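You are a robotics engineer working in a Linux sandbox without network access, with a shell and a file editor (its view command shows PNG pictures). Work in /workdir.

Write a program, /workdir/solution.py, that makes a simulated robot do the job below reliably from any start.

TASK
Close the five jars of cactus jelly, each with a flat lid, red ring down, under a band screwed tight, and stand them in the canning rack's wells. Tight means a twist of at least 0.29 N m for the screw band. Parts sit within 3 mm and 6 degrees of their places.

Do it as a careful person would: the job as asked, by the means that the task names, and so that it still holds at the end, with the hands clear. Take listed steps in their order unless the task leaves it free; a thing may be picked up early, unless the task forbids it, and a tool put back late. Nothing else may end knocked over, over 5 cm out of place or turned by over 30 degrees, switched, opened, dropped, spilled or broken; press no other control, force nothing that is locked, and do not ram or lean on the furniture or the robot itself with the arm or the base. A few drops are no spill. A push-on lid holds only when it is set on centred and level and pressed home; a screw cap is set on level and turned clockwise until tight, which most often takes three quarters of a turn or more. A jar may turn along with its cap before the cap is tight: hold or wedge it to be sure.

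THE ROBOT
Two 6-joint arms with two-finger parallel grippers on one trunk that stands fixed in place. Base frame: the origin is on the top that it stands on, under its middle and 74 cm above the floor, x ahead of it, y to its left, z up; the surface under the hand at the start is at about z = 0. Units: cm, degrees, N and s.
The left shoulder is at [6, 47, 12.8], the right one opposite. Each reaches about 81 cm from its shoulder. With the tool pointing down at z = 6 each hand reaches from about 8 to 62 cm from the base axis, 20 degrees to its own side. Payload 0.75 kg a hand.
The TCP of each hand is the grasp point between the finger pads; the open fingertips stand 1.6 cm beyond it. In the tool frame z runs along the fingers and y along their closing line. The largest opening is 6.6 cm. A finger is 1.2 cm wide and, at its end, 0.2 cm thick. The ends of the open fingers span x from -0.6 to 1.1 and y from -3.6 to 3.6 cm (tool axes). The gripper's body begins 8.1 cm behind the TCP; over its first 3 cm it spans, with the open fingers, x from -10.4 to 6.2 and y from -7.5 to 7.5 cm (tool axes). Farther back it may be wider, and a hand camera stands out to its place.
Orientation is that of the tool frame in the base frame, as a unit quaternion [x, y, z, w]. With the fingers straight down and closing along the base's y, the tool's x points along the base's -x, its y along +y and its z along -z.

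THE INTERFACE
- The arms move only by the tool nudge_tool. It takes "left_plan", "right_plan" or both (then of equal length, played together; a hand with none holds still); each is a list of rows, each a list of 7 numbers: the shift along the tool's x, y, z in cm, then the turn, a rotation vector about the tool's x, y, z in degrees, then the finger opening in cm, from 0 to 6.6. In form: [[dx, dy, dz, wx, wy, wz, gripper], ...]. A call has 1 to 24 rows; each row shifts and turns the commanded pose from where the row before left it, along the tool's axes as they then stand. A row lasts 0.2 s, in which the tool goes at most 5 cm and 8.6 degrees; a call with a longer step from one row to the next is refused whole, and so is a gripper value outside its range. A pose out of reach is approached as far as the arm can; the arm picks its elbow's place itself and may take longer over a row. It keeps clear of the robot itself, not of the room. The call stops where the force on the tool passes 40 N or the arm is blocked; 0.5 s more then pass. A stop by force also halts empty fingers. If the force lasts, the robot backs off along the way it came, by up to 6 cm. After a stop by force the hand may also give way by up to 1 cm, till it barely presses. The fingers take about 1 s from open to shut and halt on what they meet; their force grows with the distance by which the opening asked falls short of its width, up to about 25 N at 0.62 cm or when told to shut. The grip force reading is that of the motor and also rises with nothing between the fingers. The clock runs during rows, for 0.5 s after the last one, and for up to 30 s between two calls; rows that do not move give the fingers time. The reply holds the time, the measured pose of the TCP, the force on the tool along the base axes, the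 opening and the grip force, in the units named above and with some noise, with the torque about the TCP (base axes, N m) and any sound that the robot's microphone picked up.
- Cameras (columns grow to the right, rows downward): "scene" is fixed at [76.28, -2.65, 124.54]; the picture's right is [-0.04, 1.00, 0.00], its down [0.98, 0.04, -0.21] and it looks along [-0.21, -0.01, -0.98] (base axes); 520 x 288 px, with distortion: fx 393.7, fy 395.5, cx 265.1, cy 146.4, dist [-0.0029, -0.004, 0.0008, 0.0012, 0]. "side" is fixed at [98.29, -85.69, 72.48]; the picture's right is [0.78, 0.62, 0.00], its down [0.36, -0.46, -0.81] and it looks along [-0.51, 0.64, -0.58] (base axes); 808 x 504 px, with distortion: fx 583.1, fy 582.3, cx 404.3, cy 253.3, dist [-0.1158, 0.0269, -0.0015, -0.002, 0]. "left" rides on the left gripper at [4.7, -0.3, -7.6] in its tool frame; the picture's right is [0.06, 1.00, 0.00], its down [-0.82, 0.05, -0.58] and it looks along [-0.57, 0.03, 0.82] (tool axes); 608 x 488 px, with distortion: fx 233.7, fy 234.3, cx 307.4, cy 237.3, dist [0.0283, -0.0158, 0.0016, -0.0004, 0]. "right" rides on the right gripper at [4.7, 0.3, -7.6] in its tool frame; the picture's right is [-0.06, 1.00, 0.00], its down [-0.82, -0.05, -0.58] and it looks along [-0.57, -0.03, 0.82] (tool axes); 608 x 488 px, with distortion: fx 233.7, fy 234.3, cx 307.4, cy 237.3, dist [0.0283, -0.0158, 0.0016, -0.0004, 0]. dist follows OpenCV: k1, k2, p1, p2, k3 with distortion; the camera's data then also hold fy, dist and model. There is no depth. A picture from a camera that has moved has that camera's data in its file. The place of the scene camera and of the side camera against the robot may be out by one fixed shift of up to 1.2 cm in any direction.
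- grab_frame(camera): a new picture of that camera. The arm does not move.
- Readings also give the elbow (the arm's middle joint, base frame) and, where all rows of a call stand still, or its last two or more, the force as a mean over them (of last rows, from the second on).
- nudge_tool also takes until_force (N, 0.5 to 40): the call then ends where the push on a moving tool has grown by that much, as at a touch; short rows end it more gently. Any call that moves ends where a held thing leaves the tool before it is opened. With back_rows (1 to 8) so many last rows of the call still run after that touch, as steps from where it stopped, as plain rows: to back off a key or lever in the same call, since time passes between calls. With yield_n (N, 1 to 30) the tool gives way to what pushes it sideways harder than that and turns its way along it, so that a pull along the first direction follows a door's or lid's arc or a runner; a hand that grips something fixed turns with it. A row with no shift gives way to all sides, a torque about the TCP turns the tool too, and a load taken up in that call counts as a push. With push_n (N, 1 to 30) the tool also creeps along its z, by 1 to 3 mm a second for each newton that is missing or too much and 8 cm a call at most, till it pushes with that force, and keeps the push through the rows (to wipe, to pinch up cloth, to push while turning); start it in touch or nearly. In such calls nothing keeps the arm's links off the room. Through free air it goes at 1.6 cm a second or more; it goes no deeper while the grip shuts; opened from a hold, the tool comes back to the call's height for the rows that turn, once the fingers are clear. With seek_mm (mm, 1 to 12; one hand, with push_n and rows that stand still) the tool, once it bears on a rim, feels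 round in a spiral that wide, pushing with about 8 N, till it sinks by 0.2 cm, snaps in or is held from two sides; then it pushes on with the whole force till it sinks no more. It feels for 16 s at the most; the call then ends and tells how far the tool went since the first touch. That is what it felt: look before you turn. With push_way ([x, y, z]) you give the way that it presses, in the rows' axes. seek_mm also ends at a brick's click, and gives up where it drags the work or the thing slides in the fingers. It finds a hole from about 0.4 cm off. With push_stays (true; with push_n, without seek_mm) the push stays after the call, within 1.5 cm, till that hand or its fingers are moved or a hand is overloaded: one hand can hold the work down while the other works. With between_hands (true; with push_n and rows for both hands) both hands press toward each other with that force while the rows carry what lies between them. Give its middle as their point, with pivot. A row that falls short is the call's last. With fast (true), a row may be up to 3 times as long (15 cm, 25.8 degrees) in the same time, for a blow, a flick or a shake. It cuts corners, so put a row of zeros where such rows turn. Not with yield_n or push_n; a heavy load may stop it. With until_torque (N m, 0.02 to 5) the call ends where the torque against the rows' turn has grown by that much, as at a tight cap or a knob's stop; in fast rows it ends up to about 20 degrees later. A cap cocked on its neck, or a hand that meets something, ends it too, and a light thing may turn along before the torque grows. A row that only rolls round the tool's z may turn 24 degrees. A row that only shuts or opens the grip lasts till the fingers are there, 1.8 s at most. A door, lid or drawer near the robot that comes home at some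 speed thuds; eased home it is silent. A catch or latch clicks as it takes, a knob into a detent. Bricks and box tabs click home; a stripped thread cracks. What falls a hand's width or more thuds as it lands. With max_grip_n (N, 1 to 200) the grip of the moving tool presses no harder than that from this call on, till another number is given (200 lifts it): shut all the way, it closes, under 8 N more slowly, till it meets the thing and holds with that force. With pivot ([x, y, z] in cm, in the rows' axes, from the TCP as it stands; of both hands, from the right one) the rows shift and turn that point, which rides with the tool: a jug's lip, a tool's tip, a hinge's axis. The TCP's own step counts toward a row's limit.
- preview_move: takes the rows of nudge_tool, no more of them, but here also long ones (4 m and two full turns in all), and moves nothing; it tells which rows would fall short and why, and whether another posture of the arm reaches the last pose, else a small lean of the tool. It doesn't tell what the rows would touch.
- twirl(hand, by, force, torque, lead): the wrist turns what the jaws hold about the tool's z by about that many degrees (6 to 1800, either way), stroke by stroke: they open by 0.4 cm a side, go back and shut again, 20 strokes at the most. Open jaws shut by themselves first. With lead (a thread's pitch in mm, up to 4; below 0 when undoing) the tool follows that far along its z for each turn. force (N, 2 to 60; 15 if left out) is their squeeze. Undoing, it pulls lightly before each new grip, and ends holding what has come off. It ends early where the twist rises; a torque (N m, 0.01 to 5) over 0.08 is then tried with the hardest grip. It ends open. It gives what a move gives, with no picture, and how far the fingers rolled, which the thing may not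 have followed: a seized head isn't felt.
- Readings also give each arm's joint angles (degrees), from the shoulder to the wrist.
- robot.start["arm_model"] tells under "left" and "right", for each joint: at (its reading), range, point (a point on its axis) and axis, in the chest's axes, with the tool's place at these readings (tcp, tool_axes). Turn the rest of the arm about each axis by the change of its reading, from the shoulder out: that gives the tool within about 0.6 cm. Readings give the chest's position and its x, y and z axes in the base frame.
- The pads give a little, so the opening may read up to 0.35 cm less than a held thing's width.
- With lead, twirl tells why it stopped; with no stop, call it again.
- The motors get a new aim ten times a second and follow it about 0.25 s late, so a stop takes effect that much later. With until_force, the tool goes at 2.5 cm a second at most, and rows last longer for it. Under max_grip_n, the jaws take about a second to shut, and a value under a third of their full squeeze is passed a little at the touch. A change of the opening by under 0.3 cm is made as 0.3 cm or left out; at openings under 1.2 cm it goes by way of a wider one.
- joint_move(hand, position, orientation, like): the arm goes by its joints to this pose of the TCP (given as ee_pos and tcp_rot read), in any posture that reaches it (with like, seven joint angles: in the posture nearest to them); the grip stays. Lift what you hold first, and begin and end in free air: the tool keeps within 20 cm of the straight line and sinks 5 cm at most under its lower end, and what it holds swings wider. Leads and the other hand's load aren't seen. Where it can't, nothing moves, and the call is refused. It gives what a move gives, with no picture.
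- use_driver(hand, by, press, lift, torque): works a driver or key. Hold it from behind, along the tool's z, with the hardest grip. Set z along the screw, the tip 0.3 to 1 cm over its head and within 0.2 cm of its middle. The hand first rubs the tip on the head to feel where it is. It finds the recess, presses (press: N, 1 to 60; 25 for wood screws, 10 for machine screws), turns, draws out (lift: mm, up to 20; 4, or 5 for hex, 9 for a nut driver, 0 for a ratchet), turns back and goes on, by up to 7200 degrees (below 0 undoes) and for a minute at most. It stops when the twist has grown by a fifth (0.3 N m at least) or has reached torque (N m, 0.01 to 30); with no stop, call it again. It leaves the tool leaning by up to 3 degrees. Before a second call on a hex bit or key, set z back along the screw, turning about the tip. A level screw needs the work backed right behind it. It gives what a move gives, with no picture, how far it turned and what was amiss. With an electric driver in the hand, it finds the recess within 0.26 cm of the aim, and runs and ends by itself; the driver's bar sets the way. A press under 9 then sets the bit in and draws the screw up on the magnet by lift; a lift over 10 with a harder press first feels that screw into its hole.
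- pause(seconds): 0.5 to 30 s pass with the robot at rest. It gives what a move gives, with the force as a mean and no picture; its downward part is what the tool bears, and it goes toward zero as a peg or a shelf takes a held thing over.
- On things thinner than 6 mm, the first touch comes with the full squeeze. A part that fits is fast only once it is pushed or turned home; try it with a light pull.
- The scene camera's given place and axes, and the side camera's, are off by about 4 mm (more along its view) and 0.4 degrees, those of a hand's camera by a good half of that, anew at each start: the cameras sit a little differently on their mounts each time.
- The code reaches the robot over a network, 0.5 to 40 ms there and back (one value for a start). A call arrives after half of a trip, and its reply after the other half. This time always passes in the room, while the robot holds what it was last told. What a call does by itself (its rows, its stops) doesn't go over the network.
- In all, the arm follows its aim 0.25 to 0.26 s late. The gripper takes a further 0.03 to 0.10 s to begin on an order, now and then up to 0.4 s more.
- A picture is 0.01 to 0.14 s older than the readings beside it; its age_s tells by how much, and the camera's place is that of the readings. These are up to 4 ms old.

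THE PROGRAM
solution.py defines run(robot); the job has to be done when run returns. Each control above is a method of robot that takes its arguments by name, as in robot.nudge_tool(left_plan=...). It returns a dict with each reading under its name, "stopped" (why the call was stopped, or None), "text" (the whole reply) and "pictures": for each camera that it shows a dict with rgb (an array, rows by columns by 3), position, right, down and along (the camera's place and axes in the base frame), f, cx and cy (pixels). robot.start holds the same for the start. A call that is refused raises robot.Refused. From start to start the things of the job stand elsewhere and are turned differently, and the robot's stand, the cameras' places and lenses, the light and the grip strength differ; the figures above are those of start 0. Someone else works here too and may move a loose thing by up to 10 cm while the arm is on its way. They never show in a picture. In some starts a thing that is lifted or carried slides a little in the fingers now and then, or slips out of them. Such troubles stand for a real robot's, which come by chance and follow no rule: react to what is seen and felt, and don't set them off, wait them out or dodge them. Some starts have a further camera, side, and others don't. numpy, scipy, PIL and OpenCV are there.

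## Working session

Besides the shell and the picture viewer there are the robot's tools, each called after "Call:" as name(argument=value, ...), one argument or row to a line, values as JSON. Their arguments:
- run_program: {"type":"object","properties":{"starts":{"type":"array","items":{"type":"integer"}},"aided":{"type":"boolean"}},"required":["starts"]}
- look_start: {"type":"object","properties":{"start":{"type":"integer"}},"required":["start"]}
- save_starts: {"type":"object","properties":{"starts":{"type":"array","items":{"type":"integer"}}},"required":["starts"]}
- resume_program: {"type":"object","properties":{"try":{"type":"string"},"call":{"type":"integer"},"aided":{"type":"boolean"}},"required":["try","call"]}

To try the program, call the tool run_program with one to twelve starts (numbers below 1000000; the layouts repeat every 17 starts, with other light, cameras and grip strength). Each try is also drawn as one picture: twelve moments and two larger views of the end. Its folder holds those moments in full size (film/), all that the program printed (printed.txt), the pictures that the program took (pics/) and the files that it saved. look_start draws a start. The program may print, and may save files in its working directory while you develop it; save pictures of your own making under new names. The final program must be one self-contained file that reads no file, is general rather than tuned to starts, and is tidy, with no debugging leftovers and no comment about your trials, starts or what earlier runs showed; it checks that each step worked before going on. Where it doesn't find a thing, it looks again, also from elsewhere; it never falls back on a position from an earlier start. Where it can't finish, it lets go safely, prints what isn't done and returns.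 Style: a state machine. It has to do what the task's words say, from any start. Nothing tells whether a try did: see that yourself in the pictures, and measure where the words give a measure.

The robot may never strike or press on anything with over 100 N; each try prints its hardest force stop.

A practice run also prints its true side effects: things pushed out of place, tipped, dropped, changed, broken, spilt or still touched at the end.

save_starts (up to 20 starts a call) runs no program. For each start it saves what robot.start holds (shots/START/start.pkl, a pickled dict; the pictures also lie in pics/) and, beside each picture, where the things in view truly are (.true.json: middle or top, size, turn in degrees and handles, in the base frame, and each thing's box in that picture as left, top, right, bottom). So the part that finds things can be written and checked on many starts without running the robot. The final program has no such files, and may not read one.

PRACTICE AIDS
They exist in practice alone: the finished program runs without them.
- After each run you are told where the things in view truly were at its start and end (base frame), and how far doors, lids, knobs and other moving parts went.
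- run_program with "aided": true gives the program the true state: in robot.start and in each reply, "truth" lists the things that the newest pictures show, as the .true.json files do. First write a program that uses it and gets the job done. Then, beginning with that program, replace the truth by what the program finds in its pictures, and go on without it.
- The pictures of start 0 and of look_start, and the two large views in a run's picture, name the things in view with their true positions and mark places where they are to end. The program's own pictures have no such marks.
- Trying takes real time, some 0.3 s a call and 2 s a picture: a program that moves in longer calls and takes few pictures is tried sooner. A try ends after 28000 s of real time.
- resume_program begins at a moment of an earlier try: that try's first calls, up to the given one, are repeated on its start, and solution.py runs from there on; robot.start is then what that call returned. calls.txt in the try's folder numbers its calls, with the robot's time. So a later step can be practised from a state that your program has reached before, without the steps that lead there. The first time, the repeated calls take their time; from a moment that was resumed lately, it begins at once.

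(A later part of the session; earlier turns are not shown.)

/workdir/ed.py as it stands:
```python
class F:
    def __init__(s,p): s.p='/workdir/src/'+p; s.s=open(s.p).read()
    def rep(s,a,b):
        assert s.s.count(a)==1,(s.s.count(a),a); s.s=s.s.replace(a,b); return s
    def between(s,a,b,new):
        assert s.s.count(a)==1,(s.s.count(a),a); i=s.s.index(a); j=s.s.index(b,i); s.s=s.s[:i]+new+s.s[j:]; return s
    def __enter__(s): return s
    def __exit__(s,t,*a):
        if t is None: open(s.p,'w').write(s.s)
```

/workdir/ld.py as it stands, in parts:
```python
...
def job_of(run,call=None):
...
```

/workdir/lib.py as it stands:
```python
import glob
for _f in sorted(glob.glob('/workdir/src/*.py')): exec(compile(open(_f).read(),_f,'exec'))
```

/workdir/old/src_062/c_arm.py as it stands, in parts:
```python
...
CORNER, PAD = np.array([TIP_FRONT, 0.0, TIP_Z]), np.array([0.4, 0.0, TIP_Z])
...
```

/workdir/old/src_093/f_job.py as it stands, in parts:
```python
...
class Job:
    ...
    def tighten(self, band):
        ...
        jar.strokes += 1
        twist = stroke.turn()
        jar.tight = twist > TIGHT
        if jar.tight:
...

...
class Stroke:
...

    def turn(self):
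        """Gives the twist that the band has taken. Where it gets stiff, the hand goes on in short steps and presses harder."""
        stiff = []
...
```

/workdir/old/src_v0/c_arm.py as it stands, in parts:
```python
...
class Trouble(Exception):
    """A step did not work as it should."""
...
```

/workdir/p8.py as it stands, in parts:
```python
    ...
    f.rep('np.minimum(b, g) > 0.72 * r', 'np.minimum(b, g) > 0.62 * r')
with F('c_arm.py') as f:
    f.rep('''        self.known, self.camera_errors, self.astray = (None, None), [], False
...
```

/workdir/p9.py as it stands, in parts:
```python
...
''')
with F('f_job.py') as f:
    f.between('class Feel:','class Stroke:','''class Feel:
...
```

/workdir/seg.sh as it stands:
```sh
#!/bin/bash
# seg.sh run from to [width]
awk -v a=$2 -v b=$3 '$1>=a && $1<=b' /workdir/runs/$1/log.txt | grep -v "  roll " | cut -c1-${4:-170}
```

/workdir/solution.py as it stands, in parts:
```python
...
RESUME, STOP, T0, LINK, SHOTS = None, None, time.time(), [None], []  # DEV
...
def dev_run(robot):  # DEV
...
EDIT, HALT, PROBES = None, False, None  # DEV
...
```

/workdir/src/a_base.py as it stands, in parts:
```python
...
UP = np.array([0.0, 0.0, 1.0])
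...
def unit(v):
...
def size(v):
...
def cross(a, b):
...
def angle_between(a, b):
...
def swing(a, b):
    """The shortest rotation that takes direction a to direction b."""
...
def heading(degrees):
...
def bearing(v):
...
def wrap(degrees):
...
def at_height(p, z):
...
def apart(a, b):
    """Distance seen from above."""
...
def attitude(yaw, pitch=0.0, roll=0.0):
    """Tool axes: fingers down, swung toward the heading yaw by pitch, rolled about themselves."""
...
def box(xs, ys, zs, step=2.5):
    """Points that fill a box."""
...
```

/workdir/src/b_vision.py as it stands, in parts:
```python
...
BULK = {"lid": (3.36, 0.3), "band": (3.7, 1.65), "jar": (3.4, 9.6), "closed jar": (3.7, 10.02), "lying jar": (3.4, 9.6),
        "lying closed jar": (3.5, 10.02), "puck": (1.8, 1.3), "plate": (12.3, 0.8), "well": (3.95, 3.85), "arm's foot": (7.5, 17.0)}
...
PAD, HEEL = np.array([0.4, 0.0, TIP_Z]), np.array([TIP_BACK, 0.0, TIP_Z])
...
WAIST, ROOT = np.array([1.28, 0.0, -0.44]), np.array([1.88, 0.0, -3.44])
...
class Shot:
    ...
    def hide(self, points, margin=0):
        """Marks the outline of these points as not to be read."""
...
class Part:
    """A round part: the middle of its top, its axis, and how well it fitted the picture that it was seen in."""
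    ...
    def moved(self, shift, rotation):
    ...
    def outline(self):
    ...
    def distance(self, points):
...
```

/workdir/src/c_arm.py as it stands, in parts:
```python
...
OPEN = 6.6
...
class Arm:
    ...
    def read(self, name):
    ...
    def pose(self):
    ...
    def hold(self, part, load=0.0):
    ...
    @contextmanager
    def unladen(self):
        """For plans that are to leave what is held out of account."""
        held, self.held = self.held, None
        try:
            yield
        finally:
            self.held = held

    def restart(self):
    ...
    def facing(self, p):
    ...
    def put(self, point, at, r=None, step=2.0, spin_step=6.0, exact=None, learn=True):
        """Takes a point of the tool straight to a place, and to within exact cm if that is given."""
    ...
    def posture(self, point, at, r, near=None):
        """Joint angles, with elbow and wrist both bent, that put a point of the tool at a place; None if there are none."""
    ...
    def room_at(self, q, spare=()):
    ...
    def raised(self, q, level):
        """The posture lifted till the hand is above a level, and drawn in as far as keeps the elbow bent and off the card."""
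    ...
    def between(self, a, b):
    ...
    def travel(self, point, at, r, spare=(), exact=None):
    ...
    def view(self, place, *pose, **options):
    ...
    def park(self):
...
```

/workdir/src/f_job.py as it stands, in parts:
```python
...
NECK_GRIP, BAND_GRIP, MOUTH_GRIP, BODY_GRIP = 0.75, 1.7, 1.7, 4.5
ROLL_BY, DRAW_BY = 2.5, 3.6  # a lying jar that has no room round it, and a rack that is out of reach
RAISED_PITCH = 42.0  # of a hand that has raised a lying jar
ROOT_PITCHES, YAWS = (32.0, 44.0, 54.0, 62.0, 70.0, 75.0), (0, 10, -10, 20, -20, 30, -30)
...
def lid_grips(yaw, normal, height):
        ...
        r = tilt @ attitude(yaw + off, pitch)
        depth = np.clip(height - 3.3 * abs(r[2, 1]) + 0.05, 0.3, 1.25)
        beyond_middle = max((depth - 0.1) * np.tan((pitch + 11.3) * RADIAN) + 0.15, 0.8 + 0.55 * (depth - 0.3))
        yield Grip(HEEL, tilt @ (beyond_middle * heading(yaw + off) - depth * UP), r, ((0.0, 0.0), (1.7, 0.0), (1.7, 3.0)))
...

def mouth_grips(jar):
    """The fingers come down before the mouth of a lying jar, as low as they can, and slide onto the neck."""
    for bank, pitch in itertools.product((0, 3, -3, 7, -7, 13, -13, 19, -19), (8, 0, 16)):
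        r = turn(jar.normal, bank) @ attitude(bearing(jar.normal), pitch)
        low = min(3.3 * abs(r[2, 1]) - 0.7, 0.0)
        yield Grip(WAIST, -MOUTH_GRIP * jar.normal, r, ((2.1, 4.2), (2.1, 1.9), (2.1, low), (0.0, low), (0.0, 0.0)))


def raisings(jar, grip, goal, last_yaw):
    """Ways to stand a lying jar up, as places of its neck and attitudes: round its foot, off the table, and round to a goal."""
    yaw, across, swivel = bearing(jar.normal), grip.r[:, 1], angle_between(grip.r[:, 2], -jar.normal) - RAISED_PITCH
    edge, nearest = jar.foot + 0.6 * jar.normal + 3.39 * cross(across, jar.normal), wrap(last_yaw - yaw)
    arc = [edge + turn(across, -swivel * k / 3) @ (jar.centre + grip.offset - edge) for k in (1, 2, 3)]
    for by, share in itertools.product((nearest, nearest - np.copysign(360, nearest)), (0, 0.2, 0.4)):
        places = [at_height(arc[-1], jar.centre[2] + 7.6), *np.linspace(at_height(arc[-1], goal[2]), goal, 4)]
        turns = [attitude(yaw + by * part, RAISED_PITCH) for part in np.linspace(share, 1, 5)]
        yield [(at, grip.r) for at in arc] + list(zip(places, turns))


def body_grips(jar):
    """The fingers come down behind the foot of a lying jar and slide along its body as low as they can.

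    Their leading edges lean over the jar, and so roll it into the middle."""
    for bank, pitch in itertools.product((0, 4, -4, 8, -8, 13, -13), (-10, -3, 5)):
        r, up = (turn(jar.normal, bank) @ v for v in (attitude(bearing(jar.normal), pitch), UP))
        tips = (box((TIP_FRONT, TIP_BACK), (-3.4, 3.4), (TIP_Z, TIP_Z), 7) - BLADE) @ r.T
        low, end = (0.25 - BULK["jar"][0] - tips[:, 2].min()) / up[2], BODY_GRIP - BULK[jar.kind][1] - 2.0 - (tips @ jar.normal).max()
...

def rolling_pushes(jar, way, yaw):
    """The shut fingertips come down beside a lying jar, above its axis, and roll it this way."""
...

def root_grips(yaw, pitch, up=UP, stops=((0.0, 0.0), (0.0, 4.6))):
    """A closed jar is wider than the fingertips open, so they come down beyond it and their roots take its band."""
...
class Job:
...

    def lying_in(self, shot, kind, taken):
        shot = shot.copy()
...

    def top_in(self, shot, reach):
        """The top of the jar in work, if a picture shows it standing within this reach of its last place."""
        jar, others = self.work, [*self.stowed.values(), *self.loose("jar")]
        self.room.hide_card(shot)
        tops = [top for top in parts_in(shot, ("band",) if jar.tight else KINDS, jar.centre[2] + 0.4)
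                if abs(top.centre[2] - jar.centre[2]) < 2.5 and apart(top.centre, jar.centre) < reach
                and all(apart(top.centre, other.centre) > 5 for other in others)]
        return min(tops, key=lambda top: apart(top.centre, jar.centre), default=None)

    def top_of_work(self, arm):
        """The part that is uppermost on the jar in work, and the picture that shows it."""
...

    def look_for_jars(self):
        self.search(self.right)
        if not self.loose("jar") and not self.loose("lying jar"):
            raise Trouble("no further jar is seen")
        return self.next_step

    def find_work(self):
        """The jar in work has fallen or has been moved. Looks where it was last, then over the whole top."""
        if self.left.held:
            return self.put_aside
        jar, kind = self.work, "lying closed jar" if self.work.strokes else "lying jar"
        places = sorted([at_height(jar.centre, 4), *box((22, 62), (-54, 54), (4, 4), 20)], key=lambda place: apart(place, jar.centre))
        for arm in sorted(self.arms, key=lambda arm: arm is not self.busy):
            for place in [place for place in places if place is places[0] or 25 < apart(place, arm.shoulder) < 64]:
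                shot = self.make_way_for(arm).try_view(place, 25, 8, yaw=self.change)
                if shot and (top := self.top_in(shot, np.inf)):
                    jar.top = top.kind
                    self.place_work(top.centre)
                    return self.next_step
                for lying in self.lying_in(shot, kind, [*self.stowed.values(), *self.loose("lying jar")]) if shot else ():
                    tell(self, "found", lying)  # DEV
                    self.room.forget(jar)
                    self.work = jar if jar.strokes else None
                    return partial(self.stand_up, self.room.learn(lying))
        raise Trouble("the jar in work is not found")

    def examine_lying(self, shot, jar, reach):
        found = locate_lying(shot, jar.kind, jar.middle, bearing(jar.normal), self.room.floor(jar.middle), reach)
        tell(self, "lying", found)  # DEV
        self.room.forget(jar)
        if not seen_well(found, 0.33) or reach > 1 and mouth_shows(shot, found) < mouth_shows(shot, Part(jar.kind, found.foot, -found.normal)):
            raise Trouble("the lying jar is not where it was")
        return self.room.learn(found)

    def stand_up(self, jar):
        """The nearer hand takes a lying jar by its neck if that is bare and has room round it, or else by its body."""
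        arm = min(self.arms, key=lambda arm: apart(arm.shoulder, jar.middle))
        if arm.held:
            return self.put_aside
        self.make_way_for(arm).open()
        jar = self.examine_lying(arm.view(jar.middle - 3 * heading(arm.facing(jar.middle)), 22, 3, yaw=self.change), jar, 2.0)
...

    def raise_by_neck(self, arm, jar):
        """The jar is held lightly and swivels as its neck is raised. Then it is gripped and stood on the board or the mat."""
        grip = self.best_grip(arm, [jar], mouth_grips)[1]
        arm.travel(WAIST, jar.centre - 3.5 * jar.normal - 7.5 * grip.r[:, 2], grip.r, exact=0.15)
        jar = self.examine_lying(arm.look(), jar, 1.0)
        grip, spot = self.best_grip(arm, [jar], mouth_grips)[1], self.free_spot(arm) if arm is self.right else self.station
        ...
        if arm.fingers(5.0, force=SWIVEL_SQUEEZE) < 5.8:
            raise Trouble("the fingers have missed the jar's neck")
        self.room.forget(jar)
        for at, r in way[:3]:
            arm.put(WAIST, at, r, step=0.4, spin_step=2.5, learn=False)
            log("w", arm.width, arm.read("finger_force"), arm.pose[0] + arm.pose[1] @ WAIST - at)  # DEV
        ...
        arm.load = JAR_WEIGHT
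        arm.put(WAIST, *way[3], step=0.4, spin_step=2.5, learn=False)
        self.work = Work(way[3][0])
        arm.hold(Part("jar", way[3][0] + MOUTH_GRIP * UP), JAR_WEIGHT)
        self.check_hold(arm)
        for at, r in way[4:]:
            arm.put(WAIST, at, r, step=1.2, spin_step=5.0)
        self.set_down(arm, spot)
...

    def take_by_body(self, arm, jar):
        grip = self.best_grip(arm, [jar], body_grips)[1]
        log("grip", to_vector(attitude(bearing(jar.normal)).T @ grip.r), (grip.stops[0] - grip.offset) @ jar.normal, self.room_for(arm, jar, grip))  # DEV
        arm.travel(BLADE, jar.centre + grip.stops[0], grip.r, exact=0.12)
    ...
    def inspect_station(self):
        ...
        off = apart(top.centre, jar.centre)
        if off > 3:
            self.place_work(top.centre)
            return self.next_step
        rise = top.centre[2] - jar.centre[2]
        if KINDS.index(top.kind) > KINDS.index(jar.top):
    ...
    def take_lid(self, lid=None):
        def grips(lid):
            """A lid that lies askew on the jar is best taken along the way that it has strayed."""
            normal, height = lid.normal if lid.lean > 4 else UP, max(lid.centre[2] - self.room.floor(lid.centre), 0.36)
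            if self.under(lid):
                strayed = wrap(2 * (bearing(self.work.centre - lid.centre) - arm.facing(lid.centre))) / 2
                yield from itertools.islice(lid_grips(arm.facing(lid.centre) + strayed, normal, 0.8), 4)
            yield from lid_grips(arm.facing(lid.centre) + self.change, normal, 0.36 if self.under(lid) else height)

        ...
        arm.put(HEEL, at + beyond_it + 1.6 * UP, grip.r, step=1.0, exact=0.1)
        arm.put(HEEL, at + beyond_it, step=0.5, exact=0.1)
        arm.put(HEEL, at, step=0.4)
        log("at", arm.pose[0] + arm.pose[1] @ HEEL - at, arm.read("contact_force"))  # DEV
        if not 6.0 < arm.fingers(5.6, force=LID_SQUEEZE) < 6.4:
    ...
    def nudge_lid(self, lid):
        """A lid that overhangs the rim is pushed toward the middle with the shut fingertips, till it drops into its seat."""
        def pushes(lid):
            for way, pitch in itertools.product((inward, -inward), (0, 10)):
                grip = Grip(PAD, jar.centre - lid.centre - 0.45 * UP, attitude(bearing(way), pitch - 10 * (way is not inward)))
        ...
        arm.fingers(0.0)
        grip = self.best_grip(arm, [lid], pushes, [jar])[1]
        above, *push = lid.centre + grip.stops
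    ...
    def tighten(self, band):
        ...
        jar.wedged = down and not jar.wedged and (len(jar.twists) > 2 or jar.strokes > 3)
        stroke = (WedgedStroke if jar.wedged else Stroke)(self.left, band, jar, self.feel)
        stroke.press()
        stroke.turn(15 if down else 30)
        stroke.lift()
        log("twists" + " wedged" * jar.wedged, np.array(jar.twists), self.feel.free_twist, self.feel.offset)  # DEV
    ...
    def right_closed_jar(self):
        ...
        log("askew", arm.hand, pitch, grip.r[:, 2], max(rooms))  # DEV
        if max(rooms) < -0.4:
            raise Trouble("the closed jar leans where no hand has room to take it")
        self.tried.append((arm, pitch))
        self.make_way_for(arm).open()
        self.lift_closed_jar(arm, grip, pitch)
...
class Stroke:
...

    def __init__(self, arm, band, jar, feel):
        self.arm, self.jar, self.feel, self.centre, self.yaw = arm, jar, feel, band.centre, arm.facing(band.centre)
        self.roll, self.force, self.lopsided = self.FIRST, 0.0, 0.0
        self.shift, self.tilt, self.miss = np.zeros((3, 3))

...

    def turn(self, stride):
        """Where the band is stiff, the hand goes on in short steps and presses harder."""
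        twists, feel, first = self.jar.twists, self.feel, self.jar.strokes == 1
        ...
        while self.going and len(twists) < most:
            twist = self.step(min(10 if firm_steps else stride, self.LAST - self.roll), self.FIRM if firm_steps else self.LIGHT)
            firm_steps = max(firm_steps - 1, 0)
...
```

```bash
cd /workdir && cat > e200.py <<'EOF'
from ed import F
with F('f_job.py') as f:
    f.rep('''ROLL_BY, DRAW_BY = 2.5, 3.6  # a lying jar that has no room round it, and a rack that is out of reach
''','''ROLL_BY, SHOVE_BY = 2.5, 5.5  # a lying jar that has no room round it
DRAW_BY = 3.6  # a rack that is out of reach
''')
    f.rep('''        depth = np.clip(height - 3.3 * abs(r[2, 1]) + 0.05, 0.3, 1.25)
''','''        depth = np.clip(height - 3.3 * abs(r[2, 1]) + 0.05, 0.3, 1.25)
''')
    f.between('def mouth_grips(jar):','def body_grips(jar):','''def mouth_grips(jar):
    """The fingers come down before the mouth of a fallen jar, as low as they can, and slide onto the neck."""
    banks = (0, 3, -3, 7, -7, 13, -13, 19, -19) + (jar.lean < 50) * (*range(30, 360, 30),)
    for bank, pitch in itertools.product(banks, (8, 0, 16)):
        own, slant = turn(jar.normal, bank) @ swing(UP, jar.normal), max(jar.lean + pitch, 44.0)
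        r, side = own @ attitude(bearing(jar.normal), slant), -own @ heading(bearing(jar.normal))
        before, low = 2.1 + max(jar.normal @ r @ (WAIST - PAD), 0.0), min(3.3 * abs(r[2, 1]) - 0.7, 0.0) * (slant > 60)
        stops = ((before, 4.2), (before, 1.9), (before, low), (0.0, low), (0.0, 0.0))
        yield Grip(WAIST, -np.interp(slant, (60, 85), (NECK_GRIP, MOUTH_GRIP)) * jar.normal, r, stops, side if jar.normal[2] else UP)


def raisings(jar, grip, goal, last_yaw):
    """Ways to stand a fallen jar up, as places of its neck and attitudes: round its foot, off the table, and round to a goal."""
    across, swivel = grip.r[:, 1], angle_between(grip.r[:, 2], -jar.normal) - RAISED_PITCH
    edge = jar.foot + 0.6 * jar.normal + 3.39 * cross(across, jar.normal)
    arc = [edge + turn(across, -swivel * k / 3) @ (jar.centre + grip.offset - edge) for k in (1, 2, 3)]
    arc.append(arc[-1] + (3.0 if jar.normal[2] else 0.3) * UP)
    yaw = bearing(swing(turn(across, -swivel) @ jar.normal, UP) @ grip.r[:, 2])
    nearest, free = wrap(last_yaw - yaw), max(arc[-1][2], WELL_HEIGHT + JAR_HEIGHT) if jar.normal[2] else jar.centre[2] + 7.6
    for by, share in itertools.product((nearest, nearest - np.copysign(360, nearest)), (0, 0.2, 0.4)):
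        places = [at_height(arc[-1], free), *np.linspace(at_height(arc[-1], max(free, goal[2])), at_height(goal, max(free, goal[2])), 4)]
        turns = [attitude(yaw + by * part, RAISED_PITCH) for part in np.linspace(share, 1, 5)]
        yield [(at, grip.r) for at in arc] + list(zip(places, turns))


''')
    f.between('def rolling_pushes(','def root_grips(','''def pushes(jar, shift, yaw):
    """The shut fingertips come down by a fallen jar, and roll it from above its axis or shove it by an end."""
    way, rolls = unit(shift), abs(shift @ jar.normal) < 0.1
    extent = 0.1 + ((jar.middle - jar.outline()) @ way).max()
    for along, off, pitch in itertools.product((0, 2, -2, 3.5, -3.5) if rolls else (0,), (0, 45, -45, 90, -90), (8, 25, 40)):
        start = jar.middle + along * jar.normal + 1.2 * UP if rolls else at_height(jar.middle, WELL_HEIGHT + 1.0)
        grip, end = Grip(PAD, start - jar.centre, attitude(yaw + off, pitch)), size(shift) - extent
        stops = ((-extent - 1.6, 4.5), (-extent - 1.6, 0.0), (end, 0.0), (end - 1.4, 4.5))
        grip.stops = [grip.offset + ahead * way + up * UP for ahead, up in stops]
        yield grip


''')
    f.rep('''    def lying_in(self, shot, kind, taken):''','''    def lose(self, jar):
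        """A jar that has to be found again becomes the jar in work."""
        self.room.forget(jar)
        self.work = self.work or Work(jar.middle)
        self.place_work(jar.middle, lost=True)

    def lying_in(self, shot, kind, taken):''')
    f.between('    def top_in(self, shot, reach):','    def top_of_work(','''    def top_in(self, shot, reach):
        """The top of the jar in work, if a picture shows it standing within this reach of its last place."""
        jar, others = self.work, [*self.stowed.values(), *self.loose("jar")]
        self.room.hide_card(shot)
        tops = [top for top in parts_in(shot, ("band",) if jar.tight else KINDS, jar.centre[2] + 0.4)
                if -0.7 < top.centre[2] - self.room.floor(top.foot) - JAR_HEIGHT < 3.2 and apart(top.centre, jar.centre) < reach
                and (not jar.lost or top.quality > 0.52 and top.shown > 0.6) and all(apart(top.centre, other.centre) > 5 for other in others)]
        return min(tops, key=lambda top: apart(top.centre, jar.centre), default=None)

''')
    f.between('    def look_for_jars(self):','    def raise_by_neck(','''    def look_for_jars(self):
        self.search(self.right)
        if not self.loose("jar") and not self.loose("lying jar"):
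            self.lose(Part("jar", self.room.board.origin))
        return self.next_step

    def arms_by_distance(self, place):
        return sorted(self.arms, key=lambda arm: apart(arm.shoulder, place))

    def places_to_look(self):
        """Where the jar in work was last, where the scene camera sees jelly that no known jar holds, and the whole top."""
        last = at_height(self.work.centre, 4)
        yield self.arms_by_distance(last)[0], last
        for arm in (self.busy, *self.arms):
            arm.park()
        shot = self.scene()
        shot.origin, shot.axes = self.room.scene_pose
        self.room.hide_card(shot)
        for jar in (*self.stowed.values(), *self.loose("jar"), *self.loose("lying jar")):
            shot.hide(jar.outline(), 1)
        for patch in sorted(jelly_patches(shot, 80), key=partial(apart, last))[:3]:
            yield self.arms_by_distance(patch)[0], patch
        places = sorted([last, *box((22, 62), (-54, 54), (4, 4), 20)], key=partial(apart, last))
        for arm in self.arms_by_distance(last):
            yield from ((arm, place) for place in places if 25 < apart(place, arm.shoulder) < 64)

    def find_work(self):
        """The jar in work has fallen or has been moved."""
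        jar, kind = self.work, "lying closed jar" if self.work.strokes else "lying jar"
        self.room.forget(*self.loose("lying closed jar"))
        for arm, place in self.places_to_look():
            if not (shot := self.make_way_for(arm).try_view(place, 25, 8, yaw=self.change)):
                continue
            top = self.top_in(shot, np.inf)
            log("look", arm.hand, place, top and (top.kind, top.centre, top.lean, top.quality, top.shown))  # DEV
            if top and (top.kind != "jar" or top.lean < 7):
                jar.top = top.kind
                self.place_work(top.centre)
                return self.next_step
            taken = [*self.stowed.values(), *self.loose("lying jar")]
            for fallen in [Part(kind, top.centre, top.normal)] if top else self.lying_in(shot, kind, taken):
                tell(self, "found", fallen)  # DEV
                self.room.forget(jar)
                self.work = jar if jar.strokes else None
                self.room.learn(fallen)
                return partial(self.stand_up, fallen) if self.work else self.next_step
        raise Trouble("the jar in work is not found")

    def examine_lying(self, shot, jar, reach):
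        found = locate_lying(shot, jar, self.room.floor(jar.middle), reach)
        tell(self, "lying", found)  # DEV
        turned = Part(jar.kind, found.foot, -found.normal)
        if not seen_well(found, 0.33) or reach > 1 and jar.normal[2] < 0.3 and mouth_shows(shot, found) < mouth_shows(shot, turned):
            self.lose(jar)
            raise Trouble("the fallen jar is not where it was")
        self.room.forget(jar)
        return self.room.learn(found)

    def stand_up(self, jar):
        """A hand takes a fallen jar by its neck if that is bare and has room round it, or else by its body."""
        arms = self.arms_by_distance(jar.middle)
        if arms[0].held:
            return self.put_aside
        self.make_way_for(arms[0]).open()
        jar = self.examine_lying(arms[0].view(jar.middle - 3 * heading(arms[0].facing(jar.middle)), 22, 3, yaw=self.change), jar, 2.0)
        ways = [(mouth_grips, self.raise_by_neck)] * (jar.kind == "lying jar") + [(body_grips, self.take_by_body)] * (not jar.normal[2])
        for arm, (grips, state) in itertools.product(arms, ways):
            with arm.unladen(OPEN):
                has_room = any(self.room_for(arm, jar, grip) > 0 for grip in grips(jar))
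            if has_room:
                return self.put_aside if arm.held else partial(state, arm, jar)
        return partial(self.push_clear, jar)

    def room_after(self, jar, shift):
        """The room round a fallen jar, and in the grips on it, once it has been pushed so far and lies flat."""
        (radius, height), axis = BULK[jar.kind], heading(bearing(jar.normal))
        middle = at_height(jar.middle + shift, self.room.floor(jar.middle + shift) + radius)
        pushed, arm = Part(jar.kind, middle + height / 2 * axis, axis), self.arms_by_distance(middle)[0]
        grips = [*body_grips(pushed), *(mouth_grips(pushed) if jar.kind == "lying jar" else ())]
        with arm.unladen(OPEN):
            in_grip = max(self.room_for(arm, pushed, grip, [jar]) for grip in grips)
        return min(self.room.distance(pushed.outline(), [jar]), 0.5) + 0.5 * np.clip(in_grip, -3.0, 1.0)

    def push_clear(self, jar):
        """A fallen jar that leaves the fingers no room is pushed to where there is more, but never by an open mouth."""
        axis, options = heading(bearing(jar.normal)), []
        shifts = [ROLL_BY * cross(UP, axis), ROLL_BY * cross(axis, UP), SHOVE_BY * axis] + [-SHOVE_BY * axis] * (jar.kind != "lying jar")
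        for shift in shifts:
            gain = self.room_after(jar, shift)
            for arm in self.arms:
                with arm.unladen(0.0):
                    for grip in pushes(jar, shift, arm.facing(jar.middle)):
                        beside = arm.room_at(arm.posture(PAD, jar.centre + grip.stops[1], grip.r))
                        gap = min(self.room_for(arm, jar, grip), beside + 0.4, 1.0)
                        options.append((gap > 0, gain + 0.5 * gap, arm, grip, shift))
            log("push", shift, "gain %.2f" % gain, max((option[:2] for option in options if option[4] is shift)))  # DEV
        has_room, _, arm, grip, shift = max(options, key=lambda option: option[:2])
        if not has_room:
            self.lose(jar)
            raise Trouble("no hand has room at the fallen jar")
        if arm.held:
            return self.put_aside
        self.make_way_for(arm).fingers(0.0)
        above, *sweep = jar.centre + grip.stops
        arm.travel(PAD, above, grip.r, exact=0.2)
        self.lose(jar)
        for at, step in zip(sweep, (0.6, 0.15, 0.6)):
            arm.put(PAD, at, step=step)
            log("pushed", arm.hand, arm.pose[0] + arm.pose[1] @ PAD - at, arm.read("contact_force"))  # DEV
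        self.place_work(jar.middle + shift, lost=True)
        raise Trouble("the fingers had no room round the fallen jar")

''')
    f.between('    def raise_by_neck(','        grip = self.best_grip(arm, [jar], mouth_grips)[1]\n','''    def raise_by_neck(self, arm, jar):
        """The jar is held lightly and swivels as its neck is raised. Then it is gripped and stood on the board or the mat."""
        self.make_way_for(arm).open()
''')
    f.rep('''        arm.travel(WAIST, jar.centre - 3.5 * jar.normal - 7.5 * grip.r[:, 2], grip.r, exact=0.15)
''','''        arm.travel(WAIST, jar.centre - 3.5 * jar.normal * jar.lean / 90 - 7.5 * grip.r[:, 2], grip.r, exact=0.15)
''')
    f.rep('''        arm.put(WAIST, *way[3], step=0.4, spin_step=2.5, learn=False)
        self.work = Work(way[3][0])
        arm.hold(Part("jar", way[3][0] + MOUTH_GRIP * UP), JAR_WEIGHT)
        self.check_hold(arm)
        for at, r in way[4:]:
''','''        for at, r in way[3:5]:
            arm.put(WAIST, at, r, step=0.4, spin_step=2.5, learn=False)
        arm.hold(Part("jar", at + size(grip.offset) * UP), JAR_WEIGHT)
        self.check_hold(arm)
        for at, r in way[5:]:
''')
    f.rep('''            raise Trouble("the fingers have missed the jar's neck")
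        self.room.forget(jar)
        for at, r in way[:3]:''','''            raise Trouble("the fingers have missed the jar's neck")
        self.lose(jar)
        self.room.forget(self.work)
        for at, r in way[:3]:''')
    f.rep('''    def take_by_body(self, arm, jar):
''','''    def take_by_body(self, arm, jar):
        self.make_way_for(arm).open()
''')
    # flat lid
    f.rep('''            normal, height = lid.normal if lid.lean > 4 else UP, max(lid.centre[2] - self.room.floor(lid.centre), 0.36)
''','''            normal, height = lid.normal if lid.lean > 4 else UP, lid.centre[2] - self.room.floor(lid.centre)
''')
    f.rep('''normal, 0.36 if self.under(lid) else height)''','''normal, 0.36 if self.under(lid) or height < 0.85 else height)''')
    f.rep('''        arm.put(HEEL, at + beyond_it, step=0.5, exact=0.1)
        arm.put(HEEL, at, step=0.4)
''','''        flat = lid.centre[2] - self.room.floor(lid.centre) < 0.85
        arm.put(HEEL, at + beyond_it, step=0.5, exact=None if flat else 0.1, learn=not flat)
        arm.put(HEEL, at, step=0.4, learn=not flat)
        if flat:
            lag = (arm.pose[0] + arm.pose[1] @ HEEL - at) @ unit(beyond_it)
            log("flat", arm.pose[0] + arm.pose[1] @ HEEL - at, arm.read("contact_force"))  # DEV
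            arm.shift(-(max(lag, 0.0) + 0.3) * unit(beyond_it), step=0.3, learn=False)
''')
    f.rep('''        if max(rooms) < -0.4:
            raise Trouble("the closed jar leans where no hand has room to take it")
''','''        if max(rooms) < -0.4:
            self.room.forget(self.work)
            return partial(self.push_clear, self.room.learn(Part("lying closed jar", jar.centre, jar.normal)))
''')
    f.rep('''        def pushes(lid):
            for way, pitch in itertools.product((inward, -inward), (0, 10)):''','''        def nudges(lid):
            for way, pitch in itertools.product((inward, -inward), (0, 10)):''')
    f.rep('grip = self.best_grip(arm, [lid], pushes, [jar])[1]','grip = self.best_grip(arm, [lid], nudges, [jar])[1]')
    f.rep('''        if off > 3:
            self.place_work(top.centre)
            return self.next_step
''','''        if off > 3 or top.kind == "jar" and top.lean > 7:
            self.place_work(top.centre, lost=top.lean > 7)
            return self.next_step
''')
    f.rep('''        stroke.turn(15 if down else 30)
''','''        stroke.turn()
''')
    f.rep('''        stroke = (WedgedStroke if jar.wedged else Stroke)(self.left, band, jar, self.feel)
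''','''        stroke = (WedgedStroke if jar.wedged else Stroke)(self.left, band, jar, self.feel, 15 if down else 30)
''')
    f.rep('''    def __init__(self, arm, band, jar, feel):
        self.arm, self.jar, self.feel, self.centre, self.yaw = arm, jar, feel, band.centre, arm.facing(band.centre)
        self.roll, self.force, self.lopsided = self.FIRST, 0.0, 0.0
''','''    def __init__(self, arm, band, jar, feel, stride):
        self.arm, self.jar, self.feel, self.centre, self.yaw = arm, jar, feel, band.centre, arm.facing(band.centre)
        self.roll, self.stride, self.force, self.lopsided = self.FIRST, stride, 0.0, 0.0
''')
    f.rep('''    def turn(self, stride):
        """Where''','''    def turn(self):
        """Where''')
    f.rep('10 if firm_steps else stride,','10 if firm_steps else self.stride,')
    f.rep('''    def turn(self, stride):
        for count''','''    def turn(self):
        for count''')
with F('c_arm.py') as f:
    f.rep('''    def unladen(self):
        """For plans that are to leave what is held out of account."""
        held, self.held = self.held, None
        try:
            yield
        finally:
            self.held = held
''','''    def unladen(self, opening=None):
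        """For plans that are to leave what is held out of account, or need another opening."""
        before = self.held, self.opening
        self.held, self.opening = None, self.opening if opening is None else opening
        try:
            yield
        finally:
            self.held, self.opening = before
''')
EOF
python e200.py && python build.py w/try.py && cat > t105.py <<'EOF'
from ld import *
import lib,time
lib.log=lambda *a: print(*a)
job=job_of('095_start231',1015); job.room.forget(job.work)
n=unit(np.array([0.04,-0.87,0.49])); jar=job.room.learn(Part('lying closed jar',np.array([44.6,3.7,5.25])+5.01*n,n))
print(job.room.rack.origin,wells_of(job.room.rack),job.stowed.keys())
class Stop(Exception): pass
def mw(arm): print('arm',arm.hand); raise Stop
job.make_way_for=mw
t=time.time()
try: print(job.push_clear(jar))
except Stop: pass
print(time.time()-t)
job=job_of('095_start236',123); job.room.forget(job.work); job.work=None
n=unit(np.array([0.03,0.73,0.68])); jar=job.room.learn(Part('lying jar',np.array([47.7,-18.9,5.3])+4.8*n,n))
for arm in job.arms:
    with arm.unladen(OPEN):
        print(arm.hand,np.array([job.room_for(arm,jar,g) for g in mouth_grips(jar)]).reshape(-1,3).T)
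job.make_way_for=mw
try: print(job.push_clear(jar))
except Stop: pass
job=job_of('095_start226'); print([(p.kind,p.middle,p.normal) for p in job.room.parts if 'jar' in p.kind], job.room.rack.origin)
jar=job.loose('lying jar')[0]
job.make_way_for=mw
for arm in job.arms:
    with arm.unladen(OPEN):
        print(arm.hand,max(job.room_for(arm,jar,g) for g in mouth_grips(jar)),max(job.room_for(arm,jar,g) for g in body_grips(jar)))
try: print(job.push_clear(jar))
except Stop: pass
EOF
python t105.py
```

```text
2489 lines; longest 175
[53.58 -9.98  0.  ] [array([ 61.9 , -10.32,   3.65]), array([56.47, -2.17,  3.65]), array([47.05, -4.81,  3.65]), array([ 46.65, -14.6 ,   3.65]), array([ 55.83, -18.  ,   3.65])] dict_keys([0, 4, 3])
push [ 2.5   0.11 -0.  ] gain 0.23 (True, np.float64(0.7335783637895035))
push [-2.5  -0.11  0.  ] gain 0.31 (True, np.float64(0.8081416420712371))
push [ 0.25 -5.49  0.  ] gain -3.33 (True, np.float64(-2.825126265847083))
push [-0.25  5.49 -0.  ] gain 1.00 (True, np.float64(1.245730973655422))
arm left
15.175756692886353
left [[ -inf  -inf  -inf  -inf  -inf  -inf  -inf  -inf  -inf  -inf  -inf  -inf  -inf  -inf  -inf  -inf  -inf -2.47  -inf  -inf]
 [ -inf  -inf  -inf  -inf  -inf  -inf  -inf  -inf  -inf  -inf  -inf  -inf  -inf  -inf  -inf  -inf  -inf -2.46  -inf  -inf]
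 [ -inf  -inf  -inf  -inf  -inf  -inf  -inf  -inf  -inf  -inf  -inf  -inf  -inf  -inf  -inf  -inf  -inf  -inf  -inf  -inf]]
right [[ 2.28  2.41  2.15  2.59  1.98  1.87  1.74  0.68  1.52  -inf  -inf  -inf  -inf  -inf  -inf  -inf -0.61  0.06  0.74  1.18]
 [ 2.21  2.08  2.08  1.65  1.91  0.86  1.66  -inf  1.44  -inf  -inf  -inf  -inf  -inf  -inf  -inf  0.46  0.57  0.62  1.09]
 [ 1.81  2.03  1.77  2.33  1.72  2.43  1.67  1.68  1.56  -inf  -inf  -inf  -inf  -inf  -inf  -inf -2.38 -0.3   0.81  1.23]]
push [-2.5  0.1  0. ] gain -0.50 (True, np.float64(0.004163056034261814))
push [ 2.5 -0.1  0. ] gain -1.00 (True, np.float64(-0.501118686633244))
push [0.23 5.5  0.  ] gain -2.30 (True, np.float64(-1.7986482903926815))
arm right
[('closed jar', array([ 55.27, -16.24,   5.81]), array([0., 0., 1.])), ('closed jar', array([ 45.81, -18.79,   5.81]), array([0., 0., 1.])), ('closed jar', array([55.76, -6.46,  5.81]), array([0., 0., 1.])), ('jar', array([40.62, 10.22,  5.94]), array([0., 0., 1.])), ('lying jar', array([34.45,  0.29,  3.4 ]), array([-0.65,  0.76,  0.  ]))] [ 48.78 -11.01   0.  ]
left -2.1171391960144703 -0.49621726247925624
right -2.2397250104318345 -0.5757099130075365
push [-1.91 -1.62  0.  ] gain -3.40 (True, np.float64(-2.903093543447417))
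push [ 1.91  1.62 -0.  ] gain -0.27 (True, np.float64(0.2251158793212653))
push [-3.56  4.19  0.  ] gain -2.21 (True, np.float64(-1.7112813118666832))
arm left
```

```bash
cd /workdir && cat > multi.py <<'EOF'
# usage: python multi.py 'python dict source' ; start -> (run, call, STOP, EDIT)
import sys
open('/workdir/solution.py','w').write('''import sys,os; sys.path.insert(0,'/workdir')
import lib
from lib import *
CASES=%s
def run(robot):
    run_,call,lib.STOP,lib.EDIT=CASES[int(os.getcwd().split('start')[-1].split('_')[0])]
    lib.RESUME=(run_,call)
    try: lib.dev_run(robot)
    except SystemExit: pass
''' % sys.argv[1])
import runpy; runpy.run_path('/workdir/solution.py'); print('stub ok')
EOF
ls runs | tail -3; ls runs/095_start226/state_1[0-3]* ; ls runs/ | grep 09[0-4]
python multi.py '{236:("095_start236",123,lambda j,n: n=="take_band" or j.troubles>5,lambda j: j.room.forget(*[l for l in j.loose("lid") if l.centre[2]>2])),
226:("095_start226",111,lambda j,n: n=="take_band" or j.troubles>6,None),
231:("095_start231",1015,lambda j,n: len(j.stowed)==4 or j.troubles>8,None)}'; ./seg.sh 095_start226 105 130
```

```text
095_start232
095_start235
095_start236
runs/095_start226/state_1001.pkl
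runs/095_start226/state_1013.pkl
runs/095_start226/state_1014.pkl
runs/095_start226/state_1016.pkl
runs/095_start226/state_1018.pkl
runs/095_start226/state_1028.pkl
runs/095_start226/state_1029.pkl
runs/095_start226/state_1031.pkl
runs/095_start226/state_1033.pkl
runs/095_start226/state_1043.pkl
runs/095_start226/state_1044.pkl
runs/095_start226/state_1046.pkl
runs/095_start226/state_1048.pkl
runs/095_start226/state_1058.pkl
runs/095_start226/state_1059.pkl
runs/095_start226/state_1061.pkl
runs/095_start226/state_1063.pkl
runs/095_start226/state_107.pkl
runs/095_start226/state_1071.pkl
runs/095_start226/state_1073.pkl
runs/095_start226/state_1075.pkl
runs/095_start226/state_1077.pkl
runs/095_start226/state_1087.pkl
runs/095_start226/state_1088.pkl
runs/095_start226/state_1090.pkl
runs/095_start226/state_1092.pkl
runs/095_start226/state_110.pkl
runs/095_start226/state_1102.pkl
runs/095_start226/state_1103.pkl
runs/095_start226/state_1104.pkl
runs/095_start226/state_111.pkl
runs/095_start226/state_122.pkl
runs/095_start226/state_124.pkl
runs/095_start226/state_135.pkl
runs/095_start226/state_138.pkl
090_start15
090_start4
090_start7
091_start170
091_start172
091_start173
091_start175
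091_start176
091_start177
091_start180
091_start181
091_start182
091_start183
091_start184
091_start185
092_start180
093_start205
093_start207
093_start208
093_start210
093_start211
093_start212
093_start213
093_start214
093_start215
093_start217
093_start218
093_start220
094_start182
094_start184
094_start210
094_start214
094_start218
stub ok
107 hold jar q 0.41 0.42 moved [ 0.22  0.3  -0.  ] 0.3 w 6.19 33.1 ahead/up [-1.51  1.48] True
107 hold jar q 0.41 0.42 moved [ 0.22  0.3  -0.  ] 0.3 w 6.19 33.1 ahead/up [-1.51  1.48] True
107 == bring_jar t 185 real 271
107 route 6.2 False 4 0.92
110   ! stop 110 ['right_ee_pos: [41.44, 11.88, 17.31]', 'right_contact_force: [2.7, 3.5, 0.7]', 'right_gripper_width: 5.0', 'right_elbow: [18.61, -28.09, 33.3]', "right 
110 Trouble: stopped in row 15 (right hand): the held thing left the tool
110 == regroup t 195 real 295
111 == next_step t 196 real 297
111 == find_work t 196 real 297
111 == put_aside t 196 real 297
114 hold lid q 0.52 0.88 moved [-0.09 -0.07  0.06] 0.3 w 6.19 5.8 ahead/up [-1.61  1.12] True
114 hold lid [45.02 42.74  5.07] lean 0.1 q 0.52 0.88 
122 == next_step t 215 real 341
122 == find_work t 215 real 341
124 found lying jar [29.75  2.64  3.4 ] lean 90.0 q 0.74 0.58 
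124 == stand_up t 218 real 347
127 lying lying jar [29.88  2.74  3.4 ] lean 90.0 q 0.51 1.00 
```

Call:
resume_program(
  try="095_start236",
  call=123,
  aided=true,
)

```text
start 236: the program ran to its end; ended at 404 s after 124 calls; force stops 0; side effects: cj lid4 is still touched; picture: runs/096_start236/film.png
truly, at the start (base frame, cm): canning rack middle [47.9, -4.5, 1.9], turned 91.0 degrees; jelly jar middle [31.8, -34.9, 5.8], turned 115.0 degrees; flat lid middle [60.5, 16.0, 2.4], turned 92.0 degrees; jelly jar middle [47.0, -23.3, 5.8], turned -22.0 degrees; flat lid middle [60.1, 26.4, 2.4], turned 92.0 degrees; jelly jar middle [56.6, -48.6, 5.8], turned -134.0 degrees; flat lid middle [59.6, 36.8, 2.4], turned 92.0 degrees; jelly jar middle [44.9, -58.4, 3.4], turned -177.0 degrees; flat lid middle [59.2, 47.2, 2.4], turned 92.0 degrees; jelly jar middle [33.1, -58.5, 3.4], turned 1.0 degrees; flat lid middle [49.3, 20.7, 2.4], turned 92.0 degrees; screw band middle [38.5, 15.0, 1.8], turned 92.0 degrees; screw band middle [38.1, 25.4, 1.8], turned 92.0 degrees; screw band middle [37.8, 38.3, 1.8], turned 86.0 degrees; screw band middle [30.8, 51.1, 1.4], turned -2.0 degrees; screw band middle [41.9, 49.5, 1.8], turned 66.0 degrees
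truly, at the end (base frame, cm): canning rack middle [47.9, -4.3, 1.9], turned 91.0 degrees; jelly jar middle [37.2, 14.0, 5.8], turned 133.0 degrees; flat lid middle [60.5, 16.0, 2.4], turned 92.0 degrees; jelly jar middle [47.8, -18.9, 5.4], turned -16.0 degrees; flat lid middle [60.1, 26.4, 2.4], turned 92.0 degrees; jelly jar middle [56.6, -48.6, 5.8], turned -134.0 degrees; flat lid middle [59.6, 36.8, 2.4], turned 92.0 degrees; jelly jar middle [44.9, -58.4, 3.4], turned -177.0 degrees; flat lid middle [59.2, 47.2, 2.4], turned 92.0 degrees; jelly jar middle [33.1, -58.5, 3.4], turned 1.0 degrees; flat lid middle [47.2, 17.7, 26.8], turned 98.0 degrees; screw band middle [48.8, 39.2, 1.8], turned 128.0 degrees; screw band middle [38.1, 25.4, 1.8], turned 92.0 degrees; screw band middle [37.8, 38.3, 1.8], turned 86.0 degrees; screw band middle [30.8, 51.1, 1.4], turned -2.0 degrees; screw band middle [41.9, 49.5, 1.8], turned 66.0 degrees
179 Trouble: the fingers have missed the lid
209 Trouble: the fingers have missed the lid
231 Trouble: the fingers have missed the lid
237 Trouble: the jar in work is not seen
247 Trouble: the jar in work is not seen
```

Call:
resume_program(
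  try="095_start226",
  call=111,
  aided=true,
)

```text
start 226: the program ran to its end; ended at 496 s after 122 calls; force stops 1, the hardest at 40 N; side effects: cj jar1 is still touched; picture: runs/097_start226/film.png
truly, at the start (base frame, cm): canning rack middle [48.9, -11.1, 1.9], turned 87.0 degrees; jelly jar middle [49.4, -53.8, 5.8], turned -8.0 degrees; flat lid middle [64.0, 13.1, 2.4], turned 92.0 degrees; jelly jar middle [60.7, -30.5, 5.8], turned 121.0 degrees; flat lid middle [63.6, 23.5, 2.4], turned 92.0 degrees; jelly jar middle [60.8, -51.4, 5.8], turned 140.0 degrees; flat lid middle [63.3, 33.9, 2.4], turned 92.0 degrees; jelly jar middle [39.4, -52.1, 5.8], turned -86.0 degrees; flat lid middle [63.0, 44.3, 2.4], turned 92.0 degrees; jelly jar middle [42.0, -37.1, 5.8], turned 132.0 degrees; flat lid middle [52.8, 17.9, 2.4], turned 92.0 degrees; screw band middle [39.4, 10.7, 1.8], turned -171.0 degrees; screw band middle [35.4, 22.6, 1.7], turned -179.0 degrees; screw band middle [41.3, 33.2, 1.8], turned 92.0 degrees; screw band middle [36.4, 45.8, 1.6], turned -128.0 degrees; screw band middle [52.9, 37.8, 1.8], turned 75.0 degrees
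truly, at the end (base frame, cm): canning rack middle [51.6, -14.1, 1.9], turned 82.0 degrees; jelly jar middle [49.4, -53.8, 5.8], turned -8.0 degrees; flat lid middle [64.0, 13.1, 2.4], turned 92.0 degrees; jelly jar middle [39.8, 11.9, 5.8], turned -87.0 degrees; flat lid middle [63.6, 23.5, 2.4], turned 92.0 degrees; jelly jar middle [60.8, -51.4, 5.8], turned 140.0 degrees; flat lid middle [63.3, 33.9, 2.4], turned 92.0 degrees; jelly jar middle [39.4, -52.1, 5.8], turned -86.0 degrees; flat lid middle [63.0, 44.3, 2.4], turned 92.0 degrees; jelly jar middle [42.0, -37.1, 5.8], turned 132.0 degrees; flat lid middle [45.6, 43.3, 1.2], turned 139.0 degrees; screw band middle [48.2, 26.4, 1.8], turned -149.0 degrees; screw band middle [35.4, 22.7, 1.7], turned -179.0 degrees; screw band middle [41.3, 33.2, 1.8], turned 92.0 degrees; screw band middle [36.4, 45.9, 1.6], turned -128.0 degrees; screw band middle [53.0, 37.8, 1.8], turned 74.0 degrees
135 Trouble: the fingers had no room round the fallen jar
152 Trouble: the fingers had no room round the fallen jar
166 Trouble: the fingers had no room round the fallen jar
209 Trouble: stopped in row 15 (left hand): the force on the tool passed its limit at 40 N (the readings are from after the stop)
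221 Trouble: the jar has stayed in the fingers
233 Trouble: the jar has stayed in the fingers
```

```bash
cd /workdir; ./seg.sh 096_start236 120 260 190
```

```text
123 == find_work t 212 real 276
126 look right [ 47.23 -22.81   4.  ] None
126 found lying jar [ 47.61 -15.56   9.72] lean 44.4 q 0.64 1.00 | true [47.8, -18.9, 5.4] d [-0.36 -0.01  0.89] tilt 48
126 == next_step t 218 real 289
126 == take_jar t 218 real 289
128 examine jar [ 31.67 -34.78  10.52] lean 1.0 q 0.91 1.00 | true [31.8, -34.9, 5.8] d [-0.06  0.15 -0.08] tilt 0
132 examine jar [ 31.59 -34.86  10.63] lean 0.7 q 0.55 1.00 | true [31.8, -34.9, 5.8] d [-0.16  0.07  0.03] tilt 0
142 at [ 0.08 -0.02  0.02] [ 0.9 -1.5  2.8]
145 hold jar q 0.70 0.42 moved [0.08 0.01 0.07] 0.5 w 6.22 28.2 ahead/up [-1.82  1.77] True
145 hold jar [ 31.69 -34.9   13.83] lean 0.3 q 0.70 0.42 | true [31.9, -34.9, 9.0] d [-0.24  0.    0.03] tilt 0
145 == bring_jar t 244 real 323
145 route 6.2 True 10 0.49
155 hold jar q 0.63 0.44 moved [ 0.08  0.04 -0.06] 0.4 w 6.22 27.8 ahead/up [-1.74  1.71] True
155 hold jar [36.82 14.21 13.17] lean 0.4 q 0.63 0.44 | true [36.9, 14.2, 8.2] d [-0.12  0.02  0.17] tilt 0
163 == next_step t 277 real 388
163 == inspect_station t 277 real 388
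167 work shows jar off 0.33 rise 0.01 lean 1.6
167 top jar [37.   13.98 10.61] lean 1.6 q 0.65 1.00 | true [37.2, 14.0, 5.8] d [-0.1  -0.11  0.01] tilt 0
167 == take_lid t 287 real 398
167   ! little room left 1.45
170 examine lid [46.49 29.62  1.5 ] lean 0.4 q 0.79 1.00 | true [46.7, 29.6, 1.2] d [-0.21  0.02  0.12] tilt 0
174 flat [ 0.12 -0.11  0.17] [ 6.9 -2.7 -0.9]
175 at [-0.25  0.02  0.21] [ 7.1 -4.2 -0.7]
176 w 6.51
179 Trouble: the fingers have missed the lid
179 == regroup t 303 real 438
180 == take_stock t 306 real 441
183 work shows jar off 0.02 rise -0.00 lean 1.6
183 top jar [36.98 13.98 10.61] lean 1.6 q 0.66 1.00 | true [37.2, 14.0, 5.8] d [-0.11 -0.1   0.01] tilt 0
185 new lid [60.04 26.25  2.48] lean 2.6 q 0.51 1.00 | true [60.1, 26.4, 2.4] d [-0.05 -0.15 -0.1 ] tilt 0
185 new lid [58.95 47.22  2.65] lean 0.7 q 0.68 0.72 | true [59.2, 47.2, 2.4] d [-0.24  0.02  0.07] tilt 0
193 new lid [59.4  36.71  2.75] lean 0.4 q 0.92 1.00 | true [59.6, 36.8, 2.4] d [-0.2  -0.09  0.17] tilt 0
195 new lid [60.31 15.98  2.69] lean 0.2 q 0.83 0.95 | true [60.5, 16.0, 2.4] d [-0.19 -0.02  0.11] tilt 0
195 == next_step t 328 real 469
195 == inspect_station t 328 real 469
197 work shows jar off 0.04 rise -0.00 lean 1.4
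197 top jar [36.98 14.02 10.61] lean 1.4 q 0.63 1.00 | true [37.2, 14.0, 5.8] d [-0.13 -0.06  0.01] tilt 0
197 == take_lid t 332 real 473
200 examine lid [46.25 29.53  1.5 ] lean 0.5 q 0.77 1.00 | true [46.5, 29.5, 1.2] d [-0.25  0.03  0.12] tilt 0
204 flat [ 0.07 -0.05  0.18] [ 6.1 -3.4 -1.4]
205 at [-0.27  0.07  0.19] [ 7.6 -4.6 -0.7]
206 w 6.5
209 Trouble: the fingers have missed the lid
209 == regroup t 348 real 506
210 == take_stock t 350 real 509
213 work shows jar off 0.03 rise 0.01 lean 1.5
213 top jar [36.95 14.   10.62] lean 1.5 q 0.70 1.00 | true [37.2, 14.0, 5.8] d [-0.14 -0.07  0.02] tilt 0
213 == next_step t 354 real 513
213 == inspect_station t 354 real 513
215 work shows jar off 0.03 rise 0.03 lean 1.9
215 top jar [36.96 13.99 10.64] lean 1.9 q 0.71 1.00 | true [37.2, 14.0, 5.8] d [-0.13 -0.13  0.04] tilt 0
215 == take_lid t 356 real 515
218 examine lid [46.01 29.45  1.48] lean 0.5 q 0.74 1.00 | true [46.3, 29.4, 1.2] d [-0.29  0.05  0.1 ] tilt 0
226 flat [-0.    0.2   0.19] [ 8.4 -2.5 -1.5]
227 at [-0.37  0.26  0.19] [ 7.5 -2.3 -1. ]
228 w 6.51
231 Trouble: the fingers have missed the lid
231 == regroup t 375 real 555
232 == take_stock t 377 real 559
237 Trouble: the jar in work is not seen
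237 == regroup t 384 real 573
237 == next_step t 384 real 573
237 == find_work t 384 real 573
239 look left [36.96 13.99  4.  ] None
243 look left [35.27 13.95  3.4 ] ('lid', array([51.55, 16.72, 11.47]), 35.621728987677066, np.float64(0.9724770642201835), np.float64(0.7194719471947195))
243 == next_step t 395 real 598
243 == inspect_station t 395 real 598
247 Trouble: the jar in work is not seen
247 == regroup t 404 real 614
```

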